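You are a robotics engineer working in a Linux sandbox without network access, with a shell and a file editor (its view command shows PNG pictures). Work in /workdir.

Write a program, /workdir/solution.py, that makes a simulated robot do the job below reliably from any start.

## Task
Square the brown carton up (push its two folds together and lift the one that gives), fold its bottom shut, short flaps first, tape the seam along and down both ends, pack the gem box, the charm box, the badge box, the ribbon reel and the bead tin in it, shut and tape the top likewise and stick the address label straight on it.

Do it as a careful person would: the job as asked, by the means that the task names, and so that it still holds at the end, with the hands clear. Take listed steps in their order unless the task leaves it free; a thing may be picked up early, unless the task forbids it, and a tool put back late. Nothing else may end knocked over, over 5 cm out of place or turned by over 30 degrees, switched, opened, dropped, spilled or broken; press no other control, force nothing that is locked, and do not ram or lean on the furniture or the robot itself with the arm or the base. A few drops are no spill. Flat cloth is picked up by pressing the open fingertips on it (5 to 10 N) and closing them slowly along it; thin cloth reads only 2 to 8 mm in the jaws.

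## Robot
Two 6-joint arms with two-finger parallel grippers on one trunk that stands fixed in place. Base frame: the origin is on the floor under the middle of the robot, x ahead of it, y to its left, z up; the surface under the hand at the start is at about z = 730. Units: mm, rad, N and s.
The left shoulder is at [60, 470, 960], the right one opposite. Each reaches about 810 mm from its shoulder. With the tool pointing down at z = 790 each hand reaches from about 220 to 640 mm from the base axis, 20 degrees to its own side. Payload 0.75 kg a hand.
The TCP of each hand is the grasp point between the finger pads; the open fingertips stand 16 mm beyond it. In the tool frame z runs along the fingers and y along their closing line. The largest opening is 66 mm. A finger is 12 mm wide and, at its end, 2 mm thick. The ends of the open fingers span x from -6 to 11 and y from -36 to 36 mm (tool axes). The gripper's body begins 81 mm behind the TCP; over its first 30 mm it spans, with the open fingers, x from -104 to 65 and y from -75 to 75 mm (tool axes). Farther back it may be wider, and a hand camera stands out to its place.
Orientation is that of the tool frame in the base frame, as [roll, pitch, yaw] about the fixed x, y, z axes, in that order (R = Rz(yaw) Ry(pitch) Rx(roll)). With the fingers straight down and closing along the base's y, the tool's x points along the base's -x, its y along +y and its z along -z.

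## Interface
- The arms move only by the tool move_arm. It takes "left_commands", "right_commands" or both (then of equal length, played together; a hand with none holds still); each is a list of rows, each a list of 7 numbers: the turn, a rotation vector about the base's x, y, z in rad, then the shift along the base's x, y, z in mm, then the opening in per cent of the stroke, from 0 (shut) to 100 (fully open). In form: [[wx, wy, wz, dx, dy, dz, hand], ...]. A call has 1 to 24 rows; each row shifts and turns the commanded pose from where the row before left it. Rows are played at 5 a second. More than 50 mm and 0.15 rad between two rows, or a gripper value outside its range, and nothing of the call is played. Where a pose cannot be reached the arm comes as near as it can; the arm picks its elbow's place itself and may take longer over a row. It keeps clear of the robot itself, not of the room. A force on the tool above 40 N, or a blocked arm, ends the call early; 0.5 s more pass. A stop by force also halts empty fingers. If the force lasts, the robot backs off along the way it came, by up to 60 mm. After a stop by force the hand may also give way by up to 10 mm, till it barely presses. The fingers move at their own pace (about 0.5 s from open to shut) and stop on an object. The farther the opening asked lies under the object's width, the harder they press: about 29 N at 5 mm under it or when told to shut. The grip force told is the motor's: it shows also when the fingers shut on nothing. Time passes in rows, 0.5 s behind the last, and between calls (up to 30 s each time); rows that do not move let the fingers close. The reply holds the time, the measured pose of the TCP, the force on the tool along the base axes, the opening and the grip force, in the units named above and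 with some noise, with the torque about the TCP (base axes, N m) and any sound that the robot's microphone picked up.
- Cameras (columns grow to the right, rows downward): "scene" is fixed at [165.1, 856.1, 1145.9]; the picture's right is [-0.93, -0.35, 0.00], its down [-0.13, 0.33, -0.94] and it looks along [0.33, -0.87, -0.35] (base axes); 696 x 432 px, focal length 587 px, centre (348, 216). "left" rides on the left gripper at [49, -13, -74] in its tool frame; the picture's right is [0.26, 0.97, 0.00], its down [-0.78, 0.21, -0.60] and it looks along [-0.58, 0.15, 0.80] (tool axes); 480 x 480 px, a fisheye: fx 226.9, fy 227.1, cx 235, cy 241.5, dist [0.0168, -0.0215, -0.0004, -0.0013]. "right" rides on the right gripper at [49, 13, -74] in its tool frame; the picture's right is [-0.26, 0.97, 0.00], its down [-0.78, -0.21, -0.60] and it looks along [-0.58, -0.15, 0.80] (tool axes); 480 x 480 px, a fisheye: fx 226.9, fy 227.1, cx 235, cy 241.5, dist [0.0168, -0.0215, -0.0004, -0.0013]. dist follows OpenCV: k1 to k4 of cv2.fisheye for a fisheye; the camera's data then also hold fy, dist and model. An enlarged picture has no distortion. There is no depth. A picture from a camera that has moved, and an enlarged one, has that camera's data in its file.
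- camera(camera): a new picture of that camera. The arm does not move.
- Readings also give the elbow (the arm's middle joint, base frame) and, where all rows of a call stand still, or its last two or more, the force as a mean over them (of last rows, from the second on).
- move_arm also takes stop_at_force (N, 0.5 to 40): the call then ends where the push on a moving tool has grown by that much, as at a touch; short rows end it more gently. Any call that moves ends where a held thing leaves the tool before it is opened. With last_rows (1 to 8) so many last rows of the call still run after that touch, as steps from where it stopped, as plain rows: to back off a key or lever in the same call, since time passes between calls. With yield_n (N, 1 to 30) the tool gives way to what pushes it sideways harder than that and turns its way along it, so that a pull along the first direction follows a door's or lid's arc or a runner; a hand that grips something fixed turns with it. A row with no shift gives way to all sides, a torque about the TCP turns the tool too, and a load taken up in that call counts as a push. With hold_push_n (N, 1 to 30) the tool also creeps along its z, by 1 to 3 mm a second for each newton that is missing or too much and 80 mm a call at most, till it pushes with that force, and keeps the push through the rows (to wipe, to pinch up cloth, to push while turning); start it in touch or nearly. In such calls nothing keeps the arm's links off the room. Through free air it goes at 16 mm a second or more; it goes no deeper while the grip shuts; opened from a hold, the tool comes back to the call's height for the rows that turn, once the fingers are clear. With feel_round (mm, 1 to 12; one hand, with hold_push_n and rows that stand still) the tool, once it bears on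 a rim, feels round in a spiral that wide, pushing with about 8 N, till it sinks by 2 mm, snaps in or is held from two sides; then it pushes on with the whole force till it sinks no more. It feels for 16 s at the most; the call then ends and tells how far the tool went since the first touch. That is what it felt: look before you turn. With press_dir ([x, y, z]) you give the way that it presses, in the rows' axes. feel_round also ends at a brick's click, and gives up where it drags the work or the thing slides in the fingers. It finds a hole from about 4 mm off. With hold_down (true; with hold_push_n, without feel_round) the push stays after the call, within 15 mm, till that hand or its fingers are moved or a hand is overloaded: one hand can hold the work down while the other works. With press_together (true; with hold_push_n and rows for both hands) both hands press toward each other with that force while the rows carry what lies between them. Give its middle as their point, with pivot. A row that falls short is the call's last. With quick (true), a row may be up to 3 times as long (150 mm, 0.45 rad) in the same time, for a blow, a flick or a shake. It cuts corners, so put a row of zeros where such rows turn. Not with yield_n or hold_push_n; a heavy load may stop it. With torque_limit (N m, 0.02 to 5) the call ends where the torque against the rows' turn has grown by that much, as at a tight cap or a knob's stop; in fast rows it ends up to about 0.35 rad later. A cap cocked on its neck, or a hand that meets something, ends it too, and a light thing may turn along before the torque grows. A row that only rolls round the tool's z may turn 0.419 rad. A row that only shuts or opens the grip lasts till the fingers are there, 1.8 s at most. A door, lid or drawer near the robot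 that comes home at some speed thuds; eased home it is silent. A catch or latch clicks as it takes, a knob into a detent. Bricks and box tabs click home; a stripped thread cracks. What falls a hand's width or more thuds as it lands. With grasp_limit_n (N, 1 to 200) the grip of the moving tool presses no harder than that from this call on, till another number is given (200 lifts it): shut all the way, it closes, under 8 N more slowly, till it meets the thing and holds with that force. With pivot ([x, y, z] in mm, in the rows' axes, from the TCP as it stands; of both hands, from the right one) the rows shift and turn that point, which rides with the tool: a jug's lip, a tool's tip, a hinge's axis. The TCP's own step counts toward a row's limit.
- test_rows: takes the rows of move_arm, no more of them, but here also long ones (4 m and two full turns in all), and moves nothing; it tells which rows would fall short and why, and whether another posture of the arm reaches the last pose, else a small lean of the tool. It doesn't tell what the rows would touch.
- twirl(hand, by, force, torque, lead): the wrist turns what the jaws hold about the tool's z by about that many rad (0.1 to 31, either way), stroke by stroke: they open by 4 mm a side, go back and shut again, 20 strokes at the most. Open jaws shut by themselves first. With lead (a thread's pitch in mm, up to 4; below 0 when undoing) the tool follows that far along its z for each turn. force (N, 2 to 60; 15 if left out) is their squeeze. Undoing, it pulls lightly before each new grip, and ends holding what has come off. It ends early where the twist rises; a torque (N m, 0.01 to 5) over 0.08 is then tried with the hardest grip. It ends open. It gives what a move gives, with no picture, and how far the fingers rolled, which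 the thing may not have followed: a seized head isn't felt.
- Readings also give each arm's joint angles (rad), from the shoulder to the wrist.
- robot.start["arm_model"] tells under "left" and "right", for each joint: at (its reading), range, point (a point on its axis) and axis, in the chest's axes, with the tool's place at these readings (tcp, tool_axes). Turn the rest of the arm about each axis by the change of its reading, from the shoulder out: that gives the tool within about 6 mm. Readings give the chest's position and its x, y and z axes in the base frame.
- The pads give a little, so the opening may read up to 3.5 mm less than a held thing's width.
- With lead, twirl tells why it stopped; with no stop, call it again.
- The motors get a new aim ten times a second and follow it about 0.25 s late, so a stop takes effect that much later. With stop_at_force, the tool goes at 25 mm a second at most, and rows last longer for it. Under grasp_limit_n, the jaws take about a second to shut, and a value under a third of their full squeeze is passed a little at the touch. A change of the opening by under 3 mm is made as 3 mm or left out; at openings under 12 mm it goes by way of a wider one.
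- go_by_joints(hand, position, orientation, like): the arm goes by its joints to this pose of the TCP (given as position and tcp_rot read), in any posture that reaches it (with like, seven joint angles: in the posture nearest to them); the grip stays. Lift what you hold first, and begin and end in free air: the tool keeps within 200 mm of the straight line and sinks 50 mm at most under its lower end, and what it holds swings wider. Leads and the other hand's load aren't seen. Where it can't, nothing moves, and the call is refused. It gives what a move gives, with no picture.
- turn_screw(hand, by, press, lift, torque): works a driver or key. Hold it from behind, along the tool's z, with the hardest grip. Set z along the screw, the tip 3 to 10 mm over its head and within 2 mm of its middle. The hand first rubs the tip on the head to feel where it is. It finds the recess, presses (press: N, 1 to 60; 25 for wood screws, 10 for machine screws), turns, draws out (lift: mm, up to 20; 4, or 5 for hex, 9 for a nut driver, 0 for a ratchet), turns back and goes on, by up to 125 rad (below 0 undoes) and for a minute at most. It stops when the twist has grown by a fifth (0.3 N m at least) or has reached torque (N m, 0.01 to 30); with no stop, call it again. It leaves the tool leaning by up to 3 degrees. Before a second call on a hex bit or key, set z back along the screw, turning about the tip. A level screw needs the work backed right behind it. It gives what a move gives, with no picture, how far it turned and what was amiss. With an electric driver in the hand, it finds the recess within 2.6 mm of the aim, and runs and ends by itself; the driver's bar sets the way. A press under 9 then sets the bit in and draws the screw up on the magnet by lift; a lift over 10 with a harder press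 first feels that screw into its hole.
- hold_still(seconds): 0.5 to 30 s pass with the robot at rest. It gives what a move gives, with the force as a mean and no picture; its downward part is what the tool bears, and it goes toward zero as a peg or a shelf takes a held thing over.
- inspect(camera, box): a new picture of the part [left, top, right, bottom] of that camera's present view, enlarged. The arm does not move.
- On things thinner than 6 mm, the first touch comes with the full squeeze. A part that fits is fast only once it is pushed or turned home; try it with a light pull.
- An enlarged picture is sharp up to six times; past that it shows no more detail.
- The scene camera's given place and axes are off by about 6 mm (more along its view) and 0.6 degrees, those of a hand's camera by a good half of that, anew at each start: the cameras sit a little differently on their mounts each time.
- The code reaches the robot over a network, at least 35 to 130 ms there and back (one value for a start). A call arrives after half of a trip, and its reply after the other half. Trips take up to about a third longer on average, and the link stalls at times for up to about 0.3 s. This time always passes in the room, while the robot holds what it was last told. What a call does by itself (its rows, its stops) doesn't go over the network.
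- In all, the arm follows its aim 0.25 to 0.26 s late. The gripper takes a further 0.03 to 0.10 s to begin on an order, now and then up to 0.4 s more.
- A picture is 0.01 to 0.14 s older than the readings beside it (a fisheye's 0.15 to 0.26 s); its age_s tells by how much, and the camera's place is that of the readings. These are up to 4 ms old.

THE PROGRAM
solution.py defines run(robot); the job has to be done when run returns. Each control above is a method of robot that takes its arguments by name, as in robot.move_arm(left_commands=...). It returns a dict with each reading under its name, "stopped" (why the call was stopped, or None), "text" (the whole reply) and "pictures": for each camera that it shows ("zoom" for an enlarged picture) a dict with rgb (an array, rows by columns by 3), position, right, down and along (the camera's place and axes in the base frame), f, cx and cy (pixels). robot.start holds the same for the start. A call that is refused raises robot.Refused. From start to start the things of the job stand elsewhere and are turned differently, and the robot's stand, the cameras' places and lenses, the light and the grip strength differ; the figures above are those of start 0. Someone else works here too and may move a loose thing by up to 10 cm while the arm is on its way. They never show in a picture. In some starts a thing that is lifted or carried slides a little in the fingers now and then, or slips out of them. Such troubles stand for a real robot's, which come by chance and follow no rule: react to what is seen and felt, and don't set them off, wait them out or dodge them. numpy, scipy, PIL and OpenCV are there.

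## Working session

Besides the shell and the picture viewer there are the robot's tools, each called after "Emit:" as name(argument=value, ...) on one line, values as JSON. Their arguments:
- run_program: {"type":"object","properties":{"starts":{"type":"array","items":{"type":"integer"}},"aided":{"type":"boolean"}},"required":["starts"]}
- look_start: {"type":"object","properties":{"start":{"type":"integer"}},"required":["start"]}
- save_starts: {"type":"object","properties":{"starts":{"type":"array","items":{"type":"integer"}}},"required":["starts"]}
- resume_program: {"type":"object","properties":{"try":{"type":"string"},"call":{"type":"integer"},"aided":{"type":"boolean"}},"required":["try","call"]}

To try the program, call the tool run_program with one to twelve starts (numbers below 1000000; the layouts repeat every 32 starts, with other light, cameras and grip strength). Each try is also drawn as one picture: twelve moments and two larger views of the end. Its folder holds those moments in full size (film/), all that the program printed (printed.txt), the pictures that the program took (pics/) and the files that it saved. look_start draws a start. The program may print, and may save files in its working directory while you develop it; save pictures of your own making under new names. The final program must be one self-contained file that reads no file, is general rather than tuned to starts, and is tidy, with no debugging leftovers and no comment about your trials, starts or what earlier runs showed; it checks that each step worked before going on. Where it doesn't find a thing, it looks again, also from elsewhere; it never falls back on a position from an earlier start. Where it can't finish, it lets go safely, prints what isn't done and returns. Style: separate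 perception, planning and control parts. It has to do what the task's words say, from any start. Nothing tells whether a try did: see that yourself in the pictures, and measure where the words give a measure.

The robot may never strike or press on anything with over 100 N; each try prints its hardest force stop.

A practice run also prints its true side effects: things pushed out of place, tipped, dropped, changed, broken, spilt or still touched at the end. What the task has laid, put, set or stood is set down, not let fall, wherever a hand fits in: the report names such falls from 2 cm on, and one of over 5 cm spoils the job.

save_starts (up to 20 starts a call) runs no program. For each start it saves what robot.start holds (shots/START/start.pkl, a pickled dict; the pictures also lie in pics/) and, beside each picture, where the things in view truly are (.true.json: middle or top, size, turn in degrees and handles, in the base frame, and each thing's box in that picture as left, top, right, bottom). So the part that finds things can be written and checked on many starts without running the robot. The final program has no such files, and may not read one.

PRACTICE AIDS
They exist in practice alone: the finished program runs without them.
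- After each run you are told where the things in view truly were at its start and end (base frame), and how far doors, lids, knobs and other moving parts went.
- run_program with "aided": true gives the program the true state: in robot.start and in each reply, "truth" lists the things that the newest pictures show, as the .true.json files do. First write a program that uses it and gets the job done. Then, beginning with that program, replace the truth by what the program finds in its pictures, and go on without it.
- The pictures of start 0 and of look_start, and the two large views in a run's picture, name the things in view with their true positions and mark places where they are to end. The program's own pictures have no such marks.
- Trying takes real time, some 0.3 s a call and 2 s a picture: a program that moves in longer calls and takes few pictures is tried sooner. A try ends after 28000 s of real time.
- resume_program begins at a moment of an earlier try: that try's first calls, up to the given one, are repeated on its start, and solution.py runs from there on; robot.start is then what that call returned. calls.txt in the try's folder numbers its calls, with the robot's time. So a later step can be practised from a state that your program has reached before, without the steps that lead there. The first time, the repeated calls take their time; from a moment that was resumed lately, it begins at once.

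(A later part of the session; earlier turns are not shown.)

View /tmp/a.png

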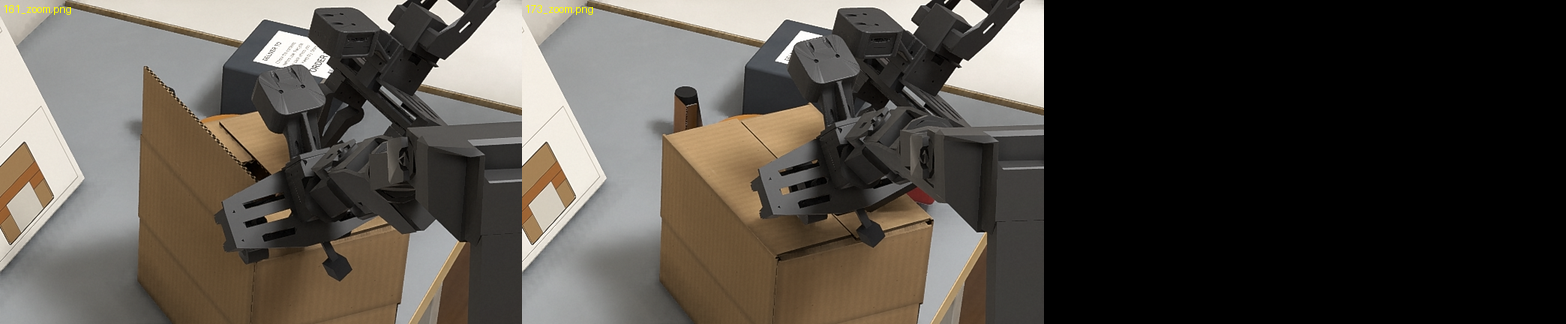

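```bash
cd /workdir; ls dev; wc -l dev/*.py
```

```text
act0.py
act1.py
act2.py
cam.py
ctl0.py
e1.py
e10.py
e11.py
e12.py
e13.py
e14.py
e15.py
e16.py
e17.py
e18.py
e19.py
e2.py
e3.py
e4.py
e5.py
e6.py
e7.py
e8.py
e9.py
e_cal.py
gun0.py
kin.py
log.py
mk.sh
sfm.py
t1.py
t10.py
t11.py
t12.py
t13.py
t2.py
t3.py
t4.py
t5.py
t6.py
t7.py
t8.py
t9.py
t_kin.py
util.py
   19 dev/act0.py
   21 dev/act1.py
   29 dev/act2.py
   56 dev/cam.py
  163 dev/ctl0.py
   26 dev/e1.py
    9 dev/e10.py
   14 dev/e11.py
   17 dev/e12.py
   10 dev/e13.py
   12 dev/e14.py
   17 dev/e15.py
   20 dev/e16.py
   13 dev/e17.py
   24 dev/e18.py
   23 dev/e19.py
   24 dev/e2.py
   34 dev/e3.py
   13 dev/e4.py
   21 dev/e5.py
   26 dev/e6.py
   23 dev/e7.py
   23 dev/e8.py
   32 dev/e9.py
   21 dev/e_cal.py
   15 dev/gun0.py
  182 dev/kin.py
   76 dev/log.py
   91 dev/sfm.py
   10 dev/t1.py
   14 dev/t10.py
   11 dev/t11.py
   14 dev/t12.py
    8 dev/t13.py
   15 dev/t2.py
   11 dev/t3.py
   37 dev/t4.py
   12 dev/t5.py
   19 dev/t6.py
   16 dev/t7.py
    6 dev/t8.py
    4 dev/t9.py
    9 dev/t_kin.py
   54 dev/util.py
 1294 total
```

```bash
cd /workdir/dev; cat kin.py cam.py ctl0.py log.py
```

```text
import math
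import time

import cv2
import numpy as np
from scipy import ndimage
from scipy.optimize import least_squares
from scipy.spatial.transform import Rotation, Slerp

# ---------------------------------------------------------------- geometry
TABLE = 730.0
UP = np.array([0.0, 0.0, 1.0])
SIDE = {'left': 1.0, 'right': -1.0}


def vec(*a):
    return np.array(a, float)


def unit(a):
    a = np.asarray(a, float)
    return a / max(np.linalg.norm(a), 1e-12)


def rot(axis, deg):
    return Rotation.from_rotvec(unit(axis) * math.radians(deg)).as_matrix()


def rx(deg):
    return rot((1, 0, 0), deg)


def ry(deg):
    return rot((0, 1, 0), deg)


def rz(deg):
    return rot((0, 0, 1), deg)


def rotvec(R):
    return Rotation.from_matrix(R).as_rotvec()


def pose(R=None, p=(0, 0, 0)):
    T = np.eye(4)
    if R is not None:
        T[:3, :3] = R
    T[:3, 3] = p
    return T


def shift(x, y=None, z=None):
    return pose(None, x if y is None else (x, y, z))


def inv(T):
    return pose(T[:3, :3].T, -T[:3, :3].T @ T[:3, 3])


def apply(T, pts):
    return np.asarray(pts, float) @ T[:3, :3].T + T[:3, 3]


def frame(z, y):
    """Tool axes with the fingers along z and the closing line as near y as may be."""
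    z = unit(z)
    x = unit(np.cross(y, z))
    return np.column_stack([x, np.cross(z, x), z])


def blend(A, B, s):
    R = Rotation.from_rotvec(s * rotvec(B[:3, :3] @ A[:3, :3].T)).as_matrix() @ A[:3, :3]
    return pose(R, A[:3, 3] + s * (B[:3, 3] - A[:3, 3]))


def gap(A, B):
    """Distance in mm and angle in rad between two poses."""
    return np.linalg.norm(A[:3, 3] - B[:3, 3]), np.linalg.norm(rotvec(A[:3, :3] @ B[:3, :3].T))


def wrap(deg, period=360.0):
    return (deg + period / 2) % period - period / 2


def heading(v):
    return math.degrees(math.atan2(v[1], v[0]))


DOWN = frame((0, 0, -1), (0, 1, 0))

# ---------------------------------------------------------------- arm model
UPPER, FORE, HAND_LEN, BEND = 305.9, 300.0, 200.0, 0.1974
LOW = vec(-3.05, -1.81, 0.035, -3.05, -1.83, -3.05)
HIGH = vec(3.05, 1.22, 3.10, 3.05, 2.19, 3.05)


def shoulder(side):
    return vec(60.0, 470.0 * SIDE[side], 960.0)


def chain(side, q):
    """Tool pose, and the points and axes of the six joints."""
    s = -SIDE[side]
    d = math.degrees
    R1 = rz(d(s * q[0]))
    R2 = R1 @ ry(d(q[1]))
    R3 = R2 @ ry(d(q[2]))
    R4 = R3 @ rz(d(s * q[3]))
    R5 = R4 @ ry(d(q[4]))
    R6 = R5 @ rz(d(s * q[5]))
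    top = shoulder(side)
    elbow = top + R2 @ vec(math.sin(BEND), 0, math.cos(BEND)) * UPPER
    wrist = elbow + R3[:, 2] * FORE
    points = np.array([top, top, elbow, wrist, wrist, wrist])
    axes = np.array([s * UP, R1[:, 1], R1[:, 1], s * R3[:, 2], R4[:, 1], s * R5[:, 2]])
    return pose(R6, wrist + R6[:, 2] * HAND_LEN), points, axes


def postures(side, T):
    """The two sets of joint angles (elbow up, wrist either way) that give a tool pose."""
    s = -SIDE[side]
    w = T[:3, 3] - T[:3, 2] * HAND_LEN - shoulder(side)
    reach = np.linalg.norm(w)
    if not 120 < reach < UPPER + FORE - 0.5:
        return []
    inner = math.acos((UPPER ** 2 + reach ** 2 - FORE ** 2) / (2 * UPPER * reach))
    knee = math.pi - math.acos((UPPER ** 2 + FORE ** 2 - reach ** 2) / (2 * UPPER * FORE))
    turn = math.atan2(w[1], w[0])
    q1 = math.atan2(math.hypot(w[0], w[1]), w[2]) - inner - BEND
    q2 = knee + BEND
    M = (rz(math.degrees(turn)) @ ry(math.degrees(q1 + q2))).T @ T[:3, :3]
    options = []
    for sign in (1, -1):
        a = math.atan2(sign * M[1, 2], sign * M[0, 2])
        c = math.atan2(sign * M[2, 1], -sign * M[2, 0])
        options.append(vec(s * turn, q1, q2, s * a, sign * math.acos(np.clip(M[2, 2], -1, 1)), s * c))
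    return options


def joints_for(side, T, near):
    """The posture for a tool pose that lies nearest to `near`; None out of reach."""
    options = [near + np.angle(np.exp(1j * (q - near))) for q in postures(side, T)]
    return min(options, key=lambda q: np.abs(q - near).sum()) if options else None


def between(poses, step=35.0, turn=0.11):
    """The path through some poses in small steps, without the first pose."""
    out = []
    for A, B in zip(poses, poses[1:]):
        d, a = gap(A, B)
        n = max(1, math.ceil(max(d / step, a / turn)))
        out += [blend(A, B, (i + 1) / n) for i in range(n)]
    return out


def room(q):
    """How far in rad a posture is from the joints' ends, a straight elbow and a straight wrist."""
    return min((q - LOW).min(), (HIGH - q).min(), q[2] - 0.35, abs(q[4]) - 0.1)


def follow(side, poses, q):
    """Postures along a path from the posture q on, and the least room on the way."""
    out, least = [], room(q)
    for T in poses:
        nxt = joints_for(side, T, q)
        if nxt is None:
            return None, -9.0
        least = min(least, room(nxt), 1.0 - np.abs(nxt - q).max())
        q = nxt
        out.append(q)
    return out, least


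def best_posture(side, poses, near=None):
    """The posture to begin a path in, and the least room on the way."""
    found = [(follow(side, between(poses), q)[1], q) for q in postures(side, poses[0])]
    if not found:
        return None, -9.0
    away = (lambda q: 0.0) if near is None else (lambda q: 0.01 * np.abs(q - near).sum())
    least, q = max(found, key=lambda f: min(f[0], 0.2) - away(f[1]))
    return q, least

# ---------------------------------------------------------------- cameras
class View:
    """A picture with its camera: projects points and casts rays."""

    def __init__(self, pic, T=None):
        self.pic = pic
        self.rgb = np.ascontiguousarray(pic['rgb'])
        self.h, self.w = self.rgb.shape[:2]
        self.f = vec(pic['f'], pic.get('fy', pic['f']))
        self.c = vec(pic['cx'], pic['cy'])
        self.dist = np.asarray(pic['dist'], float) if pic.get('model') == 'fisheye' else None
        if T is None:
            u, _, vt = np.linalg.svd(np.column_stack([pic['right'], pic['down'], pic['along']]))
            T = pose(u @ vt, pic['position'])
        self.T = T

    def moved(self, T):
        return View(self.pic, T)

    @property
    def eye(self):
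        return self.T[:3, 3]

    def _bent(self, t):
        k, t2 = self.dist, t * t
        return t * (1 + t2 * (k[0] + t2 * (k[1] + t2 * (k[2] + t2 * k[3]))))

    def pixel_of(self, p):
        """Pixels of points given in the camera's own axes."""
        if self.dist is None:
            return p[..., :2] / np.maximum(p[..., 2:], 1e-3) * self.f + self.c - 0.5
        r = np.maximum(np.hypot(p[..., 0], p[..., 1]), 1e-9)
        t = np.minimum(np.arctan2(r, p[..., 2]), 1.45)
        return p[..., :2] * (self._bent(t) / r)[..., None] * self.f + self.c - 0.5

    def project(self, pts):
        return self.pixel_of((np.asarray(pts, float) - self.eye) @ self.T[:3, :3])

    def own_rays(self, px):
        m = (np.asarray(px, float) + 0.5 - self.c) / self.f
        if self.dist is None:
            d = np.concatenate([m, np.ones_like(m[..., :1])], -1)
            return d / np.linalg.norm(d, axis=-1, keepdims=True)
        r = np.maximum(np.linalg.norm(m, axis=-1), 1e-9)
        grid = np.linspace(0, 1.45, 300)
        t = np.interp(r, self._bent(grid), grid)
        return np.concatenate([m * (np.sin(t) / r)[..., None], np.cos(t)[..., None]], -1)

    def rays(self, px):
        return self.own_rays(px) @ self.T[:3, :3].T

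    def on_plane(self, px, point, normal=UP):
        d = self.rays(px)
        point = vec(0, 0, point) if np.isscalar(point) else point
        return self.eye + d * (((point - self.eye) @ normal) / (d @ normal))[..., None]

class Rig:
    def __init__(self, robot):
        self.robot = robot
        self.r = robot.start
        self.off = {s: np.zeros(6) for s in SIDE}
        self.mount = {s: np.eye(4) for s in SIDE}
        self.cmd = {s: self.read(s) for s in SIDE}
        self.qc = {s: self.q(s) for s in SIDE}
        self.aim = {s: self.q(s) for s in SIDE}
        self.bias = {s: np.zeros(6) for s in SIDE}
        self.push = {s: np.zeros(3) for s in SIDE}
        self.way = {s: np.zeros(6) for s in SIDE}
        self.grip = {s: min(100.0, self.r[s + '_width'] / 0.66) for s in SIDE}
        self.synced = set(); self.slip = {s: np.zeros(3) for s in SIDE}
        self.play_ = vec(4, 12, 6, 2.5, 2.5, 4.5) * 1e-3

    def read(self, s):
        return pose(Rotation.from_euler('xyz', self.r[s + '_tcp_rot']).as_matrix(), self.r[s + '_position'])

    def q(self, s):
        told = np.delete(self.r[s + '_joint angles'], 2)
        q = joints_for(s, self.read(s), told)
        return told if q is None or np.abs(q - told).max() > 0.03 else q

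    def at(self, s):
        return shift(self.slip[s]) @ chain(s, self.q(s) + self.off[s])[0]

    def goal(self, s):
        return shift(self.slip[s]) @ chain(s, self.aim[s] + self.off[s])[0]

    def width(self, s):
        return self.r[s + '_width']

    def force(self, s):
        return np.array(self.r[s + '_force'])

    def send(self, Q, **opts):
        """Q: side -> list of commanded joint angles, one for each row"""
        P = {s: [self.cmd[s]] for s in Q}
        for k in range(len(next(iter(Q.values())))):
            ends = {s: chain(s, Q[s][k])[0] for s in Q}
            n = max(1, math.ceil(max(max(d / 49, a / 0.145) for d, a in (gap(P[s][-1], ends[s]) for s in Q))))
            for s in Q:
                A = P[s][-1]
                P[s] += [blend(A, ends[s], (i + 1) / n) for i in range(n)]
        total = len(next(iter(P.values()))) - 1
        for a in range(0, total, 24):
            part = {s: P[s][a:a + 25] for s in Q}
            args = {s + '_commands': [[*map(float, rotvec(B[:3, :3] @ A[:3, :3].T)), *map(float, B[:3, 3] - A[:3, 3]), float(self.grip[s])]
                                      for A, B in zip(p, p[1:])] for s, p in part.items()}
            self.r = r = self.robot.move_arm(**args, **opts)
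            if r['stopped'] or 'out of reach' in r['text']:
                print('STOP', r['stopped'], [l for l in r['text'].split('\n') if 'reach' in l])
                for s in SIDE:
                    if 'measured one' in r['text']:
                        self.cmd[s] = self.read(s)
                    elif s in Q:
                        c = [blend(A, B, t) for A, B in zip(part[s], part[s][1:]) for t in np.linspace(0, 1, 21)]
                        self.cmd[s] = min(c, key=lambda T: np.dot(gap(T, self.read(s)), (1, 30)))
                    else: continue
                    self.qc[s] = joints_for(s, self.cmd[s], self.q(s)); self.aim[s] = self.q(s)
                    self.way[s][:] = 0; self.push[s] = np.zeros(3)
                return False
            for s in Q: self.cmd[s] = part[s][-1]
        for s in Q: self.qc[s] = Q[s][-1]
        return True

    def move(self, left=None, right=None, grip=None, step=35.0, turn=0.11, push=None, **opts):
        self.grip.update(grip or {})
        paths = {s: p if isinstance(p, list) else [p] for s, p in (('left', left), ('right', right)) if p is not None}
        dense = {s: [self.goal(s)] for s in paths}
        for k in range(len(next(iter(paths.values())))):
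            n = max(max(d / step, a / turn) for d, a in (gap(dense[s][-1], paths[s][k]) for s in paths))
            n = max(1, math.ceil(n))
            for s in paths:
                A = dense[s][-1]
                dense[s] += [blend(A, paths[s][k], (i + 1) / n) for i in range(n)]
        Q = {}
        for s in paths:
            q = self.aim[s]; Q[s] = []
            f0 = self.push[s]; f1 = np.array((push or {}).get(s, (0, 0, 0)), float); self.push[s] = f1
            for i, T in enumerate(dense[s][1:]):
                f = f0 + (f1 - f0) * (i + 1) / (len(dense[s]) - 1)
                nq = joints_for(s, shift(-self.slip[s]) @ T, q + self.off[s])
                if nq is None: raise RuntimeError('out of reach %s %s' % (s, T[:3, 3]))
                nq = nq - self.off[s]
                if (nq < LOW).any() or (nq > HIGH).any() or np.abs(nq - q).max() > 1.0: print('LIMIT', s, np.round(q, 2), np.round(nq, 2))
                self.way[s] = np.clip(self.way[s] + (nq - q) / 0.002, -1, 1)
                q = nq
                Q[s].append(q + self.bias[s] + self.way[s] * self.play_ + self.lean(s, q, f))
            self.aim[s] = q
        return self.send(Q, **opts)

    def settle(self, *sides, tol=1.0, tries=3):
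        for _ in range(tries):
            Q = {}
            for s in sides:
                d, a = gap(self.at(s), self.goal(s))
                if d > tol or a > 0.012 * tol:
                    e = self.aim[s] - self.q(s)
                    self.bias[s] = self.qc[s] - self.q(s) - self.way[s] * self.play_ - self.lean(s, self.aim[s], self.push[s])
                    self.way[s] = np.where(np.abs(e) > 0.001, np.sign(e), self.way[s])
                    Q[s] = [self.aim[s] + self.bias[s] + self.way[s] * self.play_ + self.lean(s, self.aim[s], self.push[s])] * 2
            if not Q: break
            self.send(Q)

    def hand(self, **grip):
        self.grip.update(grip)
        self.send({s: [self.qc[s]] * 3 for s in grip})

    def sync(self, s):
        q = self.q(s)
        C = shift(0, 0, 15) @ self.read(s)
        self.r = self.robot.go_by_joints(hand=s, position=[*map(float, C[:3, 3])], orientation=[*map(float, Rotation.from_matrix(C[:3, :3]).as_euler('xyz'))], like=[*map(float, np.insert(q, 2, 0))])
        self.cmd[s] = C; self.qc[s] = joints_for(s, C, q); self.aim[s] = self.q(s); self.synced.add(s)

    def fly(self, s, T, then=()):
        if s not in self.synced: self.sync(s)
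        q0 = self.aim[s]
        q, least = best_posture(s, [shift(-self.slip[s]) @ A for A in (T, *then)], q0 + self.off[s])
        if least < 0.05: print('TIGHT', s, least, q)
        q = q - self.off[s]
        stops = [q0, q]
        if q0[4] * q[4] < 0:
            a, b = (q0 + q) / 2, (q0 + q) / 2
            a[4], b[4] = 0.3 * np.sign(q0[4]), 0.3 * np.sign(q[4])
            stops = [q0, a, b, q]
        Q = []
        self.bias[s] = np.zeros(6); self.push[s] = np.zeros(3)
        for a, b in zip(stops, stops[1:]):
            fine = [chain(s, a + (b - a) * t)[0] for t in np.linspace(0, 1, 11)]
            n = math.ceil(max(np.abs(b - a).max() / 0.2, *(10 * max(d / 44, w / 0.135) for d, w in map(gap, fine, fine[1:]))))
            self.way[s] = np.clip(self.way[s] + (b - a) / 0.002, -1, 1)
            Q += [k + self.way[s] * self.play_ + self.lean(s, k, np.zeros(3)) for k in np.linspace(a, b, n + 1)[1:]]
        self.aim[s] = q
        self.send({s: Q})
        if np.abs(self.q(s) - q).max() > 0.3: raise RuntimeError('other posture %s %s' % (q, self.q(s)))
        return self.r

    def lean(self, s, q, f):
        T, pts, ax = chain(s, q)
        tau = np.einsum('ij,ij->i', ax, np.cross((T[:3, 3] - pts) / 1000, f))
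        w = (pts[3] - pts[1]) / 1000; e = (pts[3] - pts[2]) / 1000; h = (T[:3, 3] - pts[3]) / 1000
        u = np.cross(ax[1], UP)
        sag = vec(0, -0.040 * (w + 0.3 * h) @ u, -0.030 * (e + 0.3 * h) @ u, 0, 0, 0)
        return tau / vec(60, 300, 250, 40, 50, 10) + sag

    def rows(self, s, poses):
        P = [self.goal(s)] + poses
        return [[*map(float, rotvec(B[:3, :3] @ A[:3, :3].T)), *map(float, B[:3, 3] - A[:3, 3]), float(self.grip[s])] for A, B in zip(P, P[1:])]

    def adopt(self, s, push=(0, 0, 0)):
        """Take the measured pose as the aim, where the commanded pose is not known."""
        self.aim[s] = self.q(s); self.push[s] = np.array(push, float); self.way[s] = np.zeros(6)
        self.qc[s] = self.aim[s] + self.bias[s] + self.lean(s, self.aim[s], self.push[s]); self.cmd[s] = chain(s, self.qc[s])[0]

    def raw(self, left=None, right=None, **opts):
        args = {s + '_commands': [[*map(float, (r if len(r) == 6 else (0, 0, 0, *r))), float(self.grip[s])] for r in R] for s, R in (('left', left), ('right', right)) if R is not None}
        self.r = self.robot.move_arm(**args, **opts)
        extra = [l for l in self.r['text'].split('\n') if not l.startswith(('left_', 'right_', 't:', 'chest')) and 'joints allow' not in l]
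        if extra: print('   >', extra)
        return self.r

import pickle as _pk
class _Log:
    """Development only: records every call."""
    def __init__(self, robot):
        self._r = robot; self.Refused = robot.Refused; self.start = robot.start; self.n = 0
        self._f = open('log.pkl', 'wb'); self._put('start', {}, robot.start); self.last = robot.start
    def _put(self, name, kw, r):
        d = {k: v for k, v in r.items() if k != 'pictures'}
        d['pictures'] = {c: {k: v for k, v in p.items() if k != 'rgb'} for c, p in r.get('pictures', {}).items()}
        _pk.dump((self.n, name, kw, d), self._f); self._f.flush()
    def __getattr__(self, name):
        f = getattr(self._r, name)
        def g(**kw):
            r = f(**kw); self.n += 1; self._put(name, kw, r); self.last = r
            for l in r['text'].split('\n'):
                if any(w in l for w in ('sound', 'heard', 'microphone')): print('   [%d]' % self.n, l)
            return r
        return g

np.set_printoptions(precision=1, suppress=True, linewidth=200)
_OFF = {0: ([-0.8,-0.5,0.1,1.1,0.5,0.7],[-0.1,0.1,-0.5,1.2,-1.2,-3.1]), 1: ([-1.5, 0.2, 0.3, 5.5, -0.8, 1.8], [0.5, 1.3, -0.6, -3.0, 1.2, 0.1])}
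def _keep(g, name, extra=None):
    d = {k: v for k, v in g.__dict__.items() if k not in ('robot', 'r')}
    _pk.dump((d, extra, g.robot.n), open('state_%s.pkl' % name, 'wb')); print('KEPT', name, 'after own call', g.robot.n, 't', g.r['t'])
def _load(g, run, name):
    d, extra, n = _pk.load(open('/workdir/runs/%s/state_%s.pkl' % (run, name), 'rb')); d.pop('slip',0); g.__dict__.update(d); return extra
def _truth(g, cam='scene', show=True, only=('carton',)):
    r = g.robot.camera(camera=cam)
    T = {t['name']: t for t in r.get('truth', [])}
    if show:
        out = []
        for n, t in T.items():
            if not any(o in n for o in only) or 'inside' in n: continue
            if 'now' in t: out.append('%s=%.0f' % (''.join(w[0] for w in n.split()[2:]).upper(), t['now']))
            else: out.append('%s %s yaw %s tilt %s;' % (n, np.array(t.get('centre', t.get('top'))), t.get('yaw'), t.get('tilt')))
        print('  truth[%d]:' % g.robot.n, ' '.join(out))
    return T
def _st(g, tag, *sides):
    for s in sides or SIDE:
        print('%s[%d] %s' % (tag, g.robot.n, s[0]), g.at(s)[:3, 3], 'err', g.at(s)[:3, 3] - g.goal(s)[:3, 3], '%.1fdeg' % math.degrees(gap(g.at(s), g.goal(s))[1]), 'F', g.force(s), 'w', g.width(s))
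def _zoom(g, centre, radius, cam='scene'):
    p = g.robot.start['pictures'].get('scene') if cam == 'scene' else None
    if p is None and cam == 'scene':
        if not hasattr(g.robot, 'scene_'): pass
        p = g.robot.__dict__.get('scene_') or g.robot.camera(camera='scene')['pictures']['scene']; g.robot.__dict__['scene_'] = p
    v = View(p); c = v.project(np.array(centre, float)); h = radius * v.f[0] / np.linalg.norm(v.eye - centre); w = h * 696 / 432
    box = [max(0, int(c[0] - w)), max(0, int(c[1] - h)), min(696, int(c[0] + w)), min(432, int(c[1] + h))]
    return g.robot.inspect(camera='scene', box=box)
def _start(robot, n=1):
    g = Rig(_Log(robot))
    for s, o in zip(SIDE, _OFF[n]): g.off[s] = np.radians(o)
    g.slip={'left':vec(4,0,4),'right':vec(0,0,5.7)} if n==1 else g.slip
    return g
def _wall(T):
    for n in ('left wall','right wall'):
        if 'brown carton '+n in T: return T['brown carton '+n]['now']
    return 180-T['brown carton back wall']['now']
def tipat(R,tip,local=(0,0,16)): return pose(R,np.array(tip)-R@np.array(local))
sn=lambda a: math.sin(math.radians(a)); cs=lambda a: math.cos(math.radians(a))

def _carton(T):
    """carton frame: x=v (forward), y=-u (left), origin front wall centre on the table"""
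    c=T['brown carton']; return pose(rz(c['yaw']+90),(*c['centre'][:2],730))
def _K(T):
    """body frame of the tube from the truth of its walls: x toward the top end, y left, z from the front wall to the back wall"""
    c=lambda n: np.array(T['brown carton'+n]['centre']) if 'brown carton'+n in T else None
    ax=None
    for n,sg in (('left wall',-1),('back wall',-1),('right wall',-1)):
        if 'brown carton '+n in T: ax=sg*np.array(T['brown carton '+n]['axis'])
    return ax,c(''),c(' back wall'),c(' left wall'),c(' right wall')
def _all(g):
    T={}
    for cam in ('scene','left','right'): T.update(_truth(g,cam,show=False))
    print('  all[%d]:'%g.robot.n,' '.join('%s=%.0f'%(''.join(w[0] for w in n.split()[2:]).upper(),t['now']) for n,t in sorted(T.items()) if 'now' in t),*[np.round(a,2) if a is not None else None for a in _K(T)])
    return T
```

```bash
cd /workdir/dev; cat gun0.py act2.py e9.py e14.py e15.py e18.py e19.py; cat mk.sh ../last.sh
```

```text
def gunpose(S,s,z,th):
    a=vec(-sn(th),0,-cs(th)); b=vec(-cs(th),0,sn(th)); R=np.column_stack([a,b,np.cross(a,b)])
    return S@pose(R,(s,0,z))@shift(-141.5,50.5,0)
TAKE=pose(frame((sn(40),0,-cs(40)),(0,-1,0)),(-48,-17.5,-7))
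HOLD=pose(frame((sn(50),0,-cs(50)),(0,-1,0)),(-48,-17.5,-9))
def _gun(g,cam='scene'):
    T=_truth(g,cam,show=False); t=T.get('red tape gun'); G=g.at('right')@inv(HOLD)
    print('   gun',t and (np.array(t['centre'])-G[:3,3],np.array(t['handles'][0])-apply(G,(-93.7,-17.8,0)),t['tilt']),'| carton',T.get('brown carton',{}).get('centre'),T.get('brown carton',{}).get('yaw'),[n for n in T if 'tape' in n and 'gun' not in n])
    return T
def takegun(g,G):
    g.fly('right',shift(-20,0,100)@G@TAKE,then=[G@TAKE,shift(0,0,150)@G@TAKE])
    g.move(right=[G@shift(-15,0,50)@TAKE,G@shift(-15,0,4)@TAKE,G@TAKE],grip={'right':70},step=15); g.settle('right')
    g.hand(right=0)
    g.move(right=shift(0,0,200)@G@TAKE,step=15,push={'right':(0,0,5)})

def tumble(K0,K1,ext,clear=15,n=13):
    corners=np.array([(x,y,z) for x in ext for y in (-114,114) for z in (-78.5,78.5)])
    path=[]
    for t in np.linspace(0,1,n):
        K=blend(K0,K1,t); K[2,3]+=730-apply(K,corners)[:,2].min()+clear; path.append(K)
    return [K0]+path+[K1]
def flapgrip(al,sg,y=40): return pose(frame((cs(al),-sn(al),0),(0,0,sg)),(-103,y,76.5))
def _S(T,sign=1):
    """standing frame: x along the seam toward the left end, z up, origin on the table"""
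    c=T['brown carton']; yaw=c['yaw']; p=np.array(c['centre'])
    t=vec(cs(yaw),sn(yaw),0); t*=np.sign(t@vec(-0.6,0.8,0)); h=vec(t[1],-t[0],0)
    return pose(rz(heading(t)),(*(p+sign*h*76.5)[:2],730))
def _fl(g,tag,cams=('scene',)):
    T={}
    for cam in cams: T.update(_truth(g,cam,show=False))
    c=T.get('brown carton',{})
    print(tag,'[%d]'%g.robot.n,c.get('centre'),c.get('yaw'),c.get('tilt'),' '.join('%s=%.0f'%(''.join(w[0] for w in n.split()[2:]).upper(),t['now']) for n,t in sorted(T.items()) if 'now' in t))
    return T
RL=frame((-sn(45),0,-cs(45)),(0,-1,0))
def longpose(S,side,b,r=55,out=0,up=0,top=167,x=15):
    s=-SIDE[side]; R=frame((0,-sn(35),-cs(35)),(1,0,0)) if s>0 else RL
    return S@tipat(R,(x if s>0 else x-20*cs(b),s*(76.5+out-r*sn(b)+3.5*cs(b)),top+up+r*cs(b)+3.5*sn(b)),(1.5,0,16))
def shortpose(S,side,inward,up,top=163):
    s=SIDE[side]; R=frame((0,s*sn(20),-cs(20)),(-s,0,0))
    return S@tipat(R,(s*(111.75-inward),s*26,top+up),(1.5,0,16))
def _mid(T):
    a,b=(np.array(T['brown carton '+n]['centre']) for n in ('left wall','right wall'))
    return pose(rz(heading(a-b)),(*((a+b)/2)[:2],730))
def run(robot):
    g=_start(robot)
    C=_carton(_truth(g))
    PL=lambda C,z: C@tipat(frame((0,-sn(30),-cs(30)),(-1,0,0)),(0,60,z),(-4,0,16))
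    PR=lambda C,z: C@tipat(frame((0,sn(30),-cs(30)),(1,0,0)),(0,-170,z),(-4,0,16))
    g.fly('left',PL(C,130)); g.fly('right',PR(C,130))
    g.move(PL(C,30),PR(C,30),grip={'left':0,'right':0})
    g.move(PL(C,5),PR(C,8),step=8); print([apply(g.at(s),(-4,0,16)) for s in SIDE])
    for D in (pose(rz(10),(485,40,730)),pose(rz(0),(485,30,730))):
        g.move(PL(D,5),PR(D,8),step=12,turn=0.05); _st(g,'drag'); C=_carton(_truth(g))
    g.move(PL(D,120),PR(D,60)); C=_carton(_truth(g))
    L=lambda x,z,t=43: C@tipat(frame((sn(t),0,-cs(t)),(1,0,0)),(x,-10,z),(1.5,0,16))
    R=lambda y,z,t=25: C@tipat(frame((0,sn(t),-cs(t)),(1,0,0)),(-60,y,z),(7,0,16))
    g.fly('left',L(-125,100)); g.move([R(-275,60)] and None,[R(-275,60),R(-275,20)],grip={'right':60})
    g.move(L(-125,20),R(-275,6)); g.move(L(-116.5,15)); g.settle('left','right')
    g.move(L(-116.5,2),step=5); print('dz',apply(g.at('left'),(1.5,0,16))[2]-730)
    g.move(L(-116.5,-2),push={'left':(0,0,-12)}); _st(g,'ledge','left'); print('dz',apply(g.at('left'),(1.5,0,16))[2]-730)
    def arc(a):
        d=np.interp(a,(2,40,75,100),(2,4,4,8)); lead=np.interp(a,(30,70,100),(9,4,0))
        return (-114-(150-d)*cs(a)+lead,2+(150-d)*sn(a),np.interp(a,(90,130),(25,40)))
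    g.move(right=R(*arc(2)),step=4)
    g.move(right=[R(*arc(a)) for a in np.linspace(2,132,34)[1:]]); _st(g,'arc'); T=_truth(g)
    if _wall(T)<100: return
    for hold in (0.5,5,20):
        g.robot.hold_still(seconds=hold); print('bent',_wall(_truth(g,show=False)))
        g.move(right=[R(*arc(b)) for b in np.linspace(132,58,12)],step=15); w=_wall(_truth(g,show=False)); print('rest',w)
        if w>87: break
        g.move(right=[R(*arc(b)) for b in np.linspace(58,132,12)],step=15)
    else: g.move(right=[R(*arc(b)) for b in np.linspace(132,58,12)],step=15)
    g.move(L(-135,70),shift(0,-60,60)@g.goal('right'))
    _zoom(g,(460,0,780),200); _truth(g)
    _keep(g,'squared')
def run(robot):
    g=_start(robot); _load(g,'029_start1','squared'); g.slip['right']=vec(0,6,5.7)
    T=_truth(g); K0=_carton(T)@shift(0,0,78.5)
    H=flapgrip(25,1)
    g.move(right=shift(-30,-130,80)@g.goal('right'))
    g.move(shift(-25,0,50)@g.goal('left'))
    g.move([K0@H@shift(0,0,-50)],grip={'left':60}); g.move(K0@H,step=15); g.hand(left=0); _st(g,'grip','left')
    P=tumble(K0,pose(rz(55)@ry(90),(430,-60,851)),(-121,121))
    g.move([K@H for K in P[1:-1]],step=20); _fl(g,'air'); _zoom(g,(440,-30,860),200)
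    g.move(shift(0,0,-3)@P[-1]@H,step=6); _fl(g,'down'); g.hand(left=60); g.move(shift(0,0,90)@g.goal('left'))
    T=_fl(g,'stood',('left','scene')); _zoom(g,(440,-30,860),200); print(_S(T))
    _keep(g,'stood')
def run(robot):
    g=_start(robot); _load(g,'038_start1','stood'); g.slip['right']=vec(0,6,5.7)
    S=pose(rz(146),(434,-57.5,730))
    def F(side,b,r=55,out=0,up=0):
        s=SIDE[side]; R=frame((0,-sn(20),-cs(20)),(1,0,0)) if s<0 else frame((-sn(15),sn(15),-cs(20)),(-1,0,0))
        return S@tipat(R,(s*(112+out-r*sn(b)+3.5*cs(b)),-20 if s<0 else 15,163+up+r*cs(b)+3.5*sn(b)),(1.5,0,16))
    both=lambda *a,**k:[F(s,*a,**k) for s in SIDE]
    path=lambda bs,**k:[[F(s,b,**k) for b in bs] for s in SIDE]
    g.move(shift(0,0,10)@g.goal('left'),grip={'left':0})
    for s in SIDE: g.fly(s,F(s,0,out=25,up=70),then=[F(s,0,out=25),F(s,90),F(s,130)])
    g.move(*both(0,out=25),grip={'left':0,'right':0}); _fl(g,'pre')
    last=0
    for b in (20,50,90,125):
        g.move(*path(np.linspace(last,b,6)),step=8,push={s:S[:3,:3]@vec(-SIDE[s]*cs(b),0,-sn(b))*4 for s in SIDE}); last=b; _st(g,'b%d'%b); _fl(g,'  at'); _zoom(g,(434,-57,900),130)
    g.robot.hold_still(seconds=3)
    g.move(*path(np.linspace(125,30,8)),step=15); _fl(g,'rest'); g.robot.hold_still(seconds=5); _fl(g,'rest'); _zoom(g,(434,-57,900),130)
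    _keep(g,'short')
def run(robot):
    g=_start(robot); _load(g,'042_start1','short'); g.slip['right']=vec(0,6,5.7)
    S=pose(rz(143),(425,-61.5,730))
    up=lambda z: g.move(*[shift(0,0,z)@g.goal(s) for s in SIDE])
    up(50)
    for w in (26,21,17):
        if w:
            g.move(*[shortpose(S,s,15,90) for s in SIDE],grip={'left':100,'right':100})
            g.move(*[shortpose(S,s,15,-30) for s in SIDE],step=15,push={s:(0,0,-2) for s in SIDE}); _fl(g,'down')
            g.move(*[shortpose(S,s,w/2-2,-30) for s in SIDE],grip={s:w/0.66 for s in SIDE},step=4,push={s:(0,0,-2) for s in SIDE}); g.hand(left=w/0.66,right=w/0.66); _fl(g,'pinch %d'%w); _st(g,'  ')
            g.move(*[shortpose(S,s,15,-30) for s in SIDE],grip={'left':100,'right':100},step=4)
            g.move(*[shortpose(S,s,15,100) for s in SIDE]); S=_mid(_fl(g,'   rest'))
        g.move(*[longpose(S,s,0,out=25,up=70) for s in SIDE],grip={'left':0,'right':100})
        g.move(*[longpose(S,s,0,out=15) for s in SIDE])
        g.move(*[[longpose(S,s,b) for b in (0,15,30,45)] for s in SIDE],step=8,push={s:S[:3,:3]@vec(0,SIDE[s]*0.9,-0.4)*5 for s in SIDE}); _st(g,'long'); T=_fl(g,'  long'); _zoom(g,(434,-57,880),150)
        if T['brown carton back bottom flap']['now']>32: break
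        g.move(*[longpose(S,s,0,out=15) for s in SIDE],step=15); g.move(*[longpose(S,s,0,out=25,up=70) for s in SIDE]); S=_mid(_fl(g,'   rest'))
    else: return
    _keep(g,'half',S)
    g.move(*[[longpose(S,s,b) for b in (60,75,90)] for s in SIDE],step=8,push={s:(0,0,-5) for s in SIDE}); _st(g,'shut'); _fl(g,'  long')
    H=lambda z: S@tipat(RL,(55,0,170.5+z),(1.5,0,16))
    g.move(longpose(S,'left',90,up=10),push={'left':(0,0,-3)}); g.move(H(10),grip={'left':75},push={'left':(0,0,-3)},step=5); g.move(H(-1),push={'left':(0,0,-10)},step=5); _st(g,'hold'); _fl(g,'  at')
    g.move(right=S@shift(0,40,100)@inv(S)@g.goal('right')); _st(g,'hold','left'); S=_mid(_fl(g,'  at')); _zoom(g,(434,-57,880),150)
    _keep(g,'long',S)
def run(robot):
    g=_start(robot); g.slip['right']=vec(0,6,5.7)
    S=_mid(_fl(g,'start')); W=lambda *f: S[:3,:3]@vec(*f)
    for s in SIDE: g.sync(s)
    A=lambda y,z,x=80: S@tipat(RL,(x,y,167+z),(1.5,0,16))
    RR=frame((0,-sn(35),-cs(35)),(1,0,0))
    def N(b,r=60,out=0,up=0): return S@tipat(RR,(45,76.5+out-r*sn(b)+3.5*cs(b),167+up+r*cs(b)+3.5*sn(b)),(1.5,0,16))
    g.move(A(-65,90,150),N(0,out=25,up=60),grip={'left':68,'right':100})
    g.move(A(-65,10),N(0,out=15)); g.move(A(-56,1),N(0)); _st(g,'set'); _fl(g,'  at'); last=0
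    for b in (20,45,70,90):
        f=6
        g.move([A(-56,1)]*4,[N(a,r=np.interp(a,(0,90),(62,50))) for a in np.linspace(last,b,5)[1:]],step=8,push={'right':W(0,-cs(b)*f,-sn(b)*f),'left':W(0,cs(b)*f,0)}); last=b; _st(g,'b%d'%b); _fl(g,'  at')
    g.move(right=N(90,r=50,up=-1),push={'right':(0,0,-14)}); _st(g,'pin','right'); _zoom(g,(434,-57,880),150)
    def F(b,r=55,out=0,up=0): return S@tipat(RL,(45,-(76.5+out-r*sn(b)+3.5*cs(b)),167+up+r*cs(b)+3.5*sn(b)),(1.5,0,16))
    g.move(A(-65,50,150)); g.move([A(-110,55,150),F(0,out=25)],grip={'left':0}); _fl(g,'  at'); last=0
    for b in (20,45,70,90):
        g.move([F(a) for a in np.linspace(last,b,5)[1:]],[N(90,r=50,up=-1)]*4,step=8,push={'left':W(0,cs(b)*5,-sn(b)*5),'right':W(0,-cs(b)*3,-14)}); last=b; _st(g,'b%d'%b); _fl(g,'  at')
    _zoom(g,(434,-57,880),150)
    H=lambda z: S@tipat(RL,(55,0,170.5+z),(1.5,0,16))
    g.move(right=S@shift(-70,0,0)@inv(S)@N(90,r=50,up=3),push={'right':(0,0,-4)},step=10)
    g.move(F(90,up=10),push={'left':(0,0,-3)}); g.move(H(10),grip={'left':75},push={'left':(0,0,-3)},step=5); g.move(H(-1),push={'left':(0,0,-10)},step=5); _st(g,'hold'); _fl(g,'  at')
    g.move(right=S@shift(0,40,100)@inv(S)@g.goal('right')); _st(g,'hold','left'); S=_mid(_fl(g,'  at')); _zoom(g,(434,-57,880),150)
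    _keep(g,'long',S)
#!/bin/bash
cd /workdir/dev; cat "$@" > /workdir/solution.py; python3 -m py_compile /workdir/solution.py
#!/bin/bash
# montage of the zoom pictures of the newest run: cols scale [pattern]
rm -f /tmp/a.png; d=$(ls -dt /workdir/runs/*/ | head -1); echo $d
python3 /workdir/mont.py $1 $2 $(ls $d/pics/*${3:-zoom}*.png | sort -V | tail -${4:-12})
```

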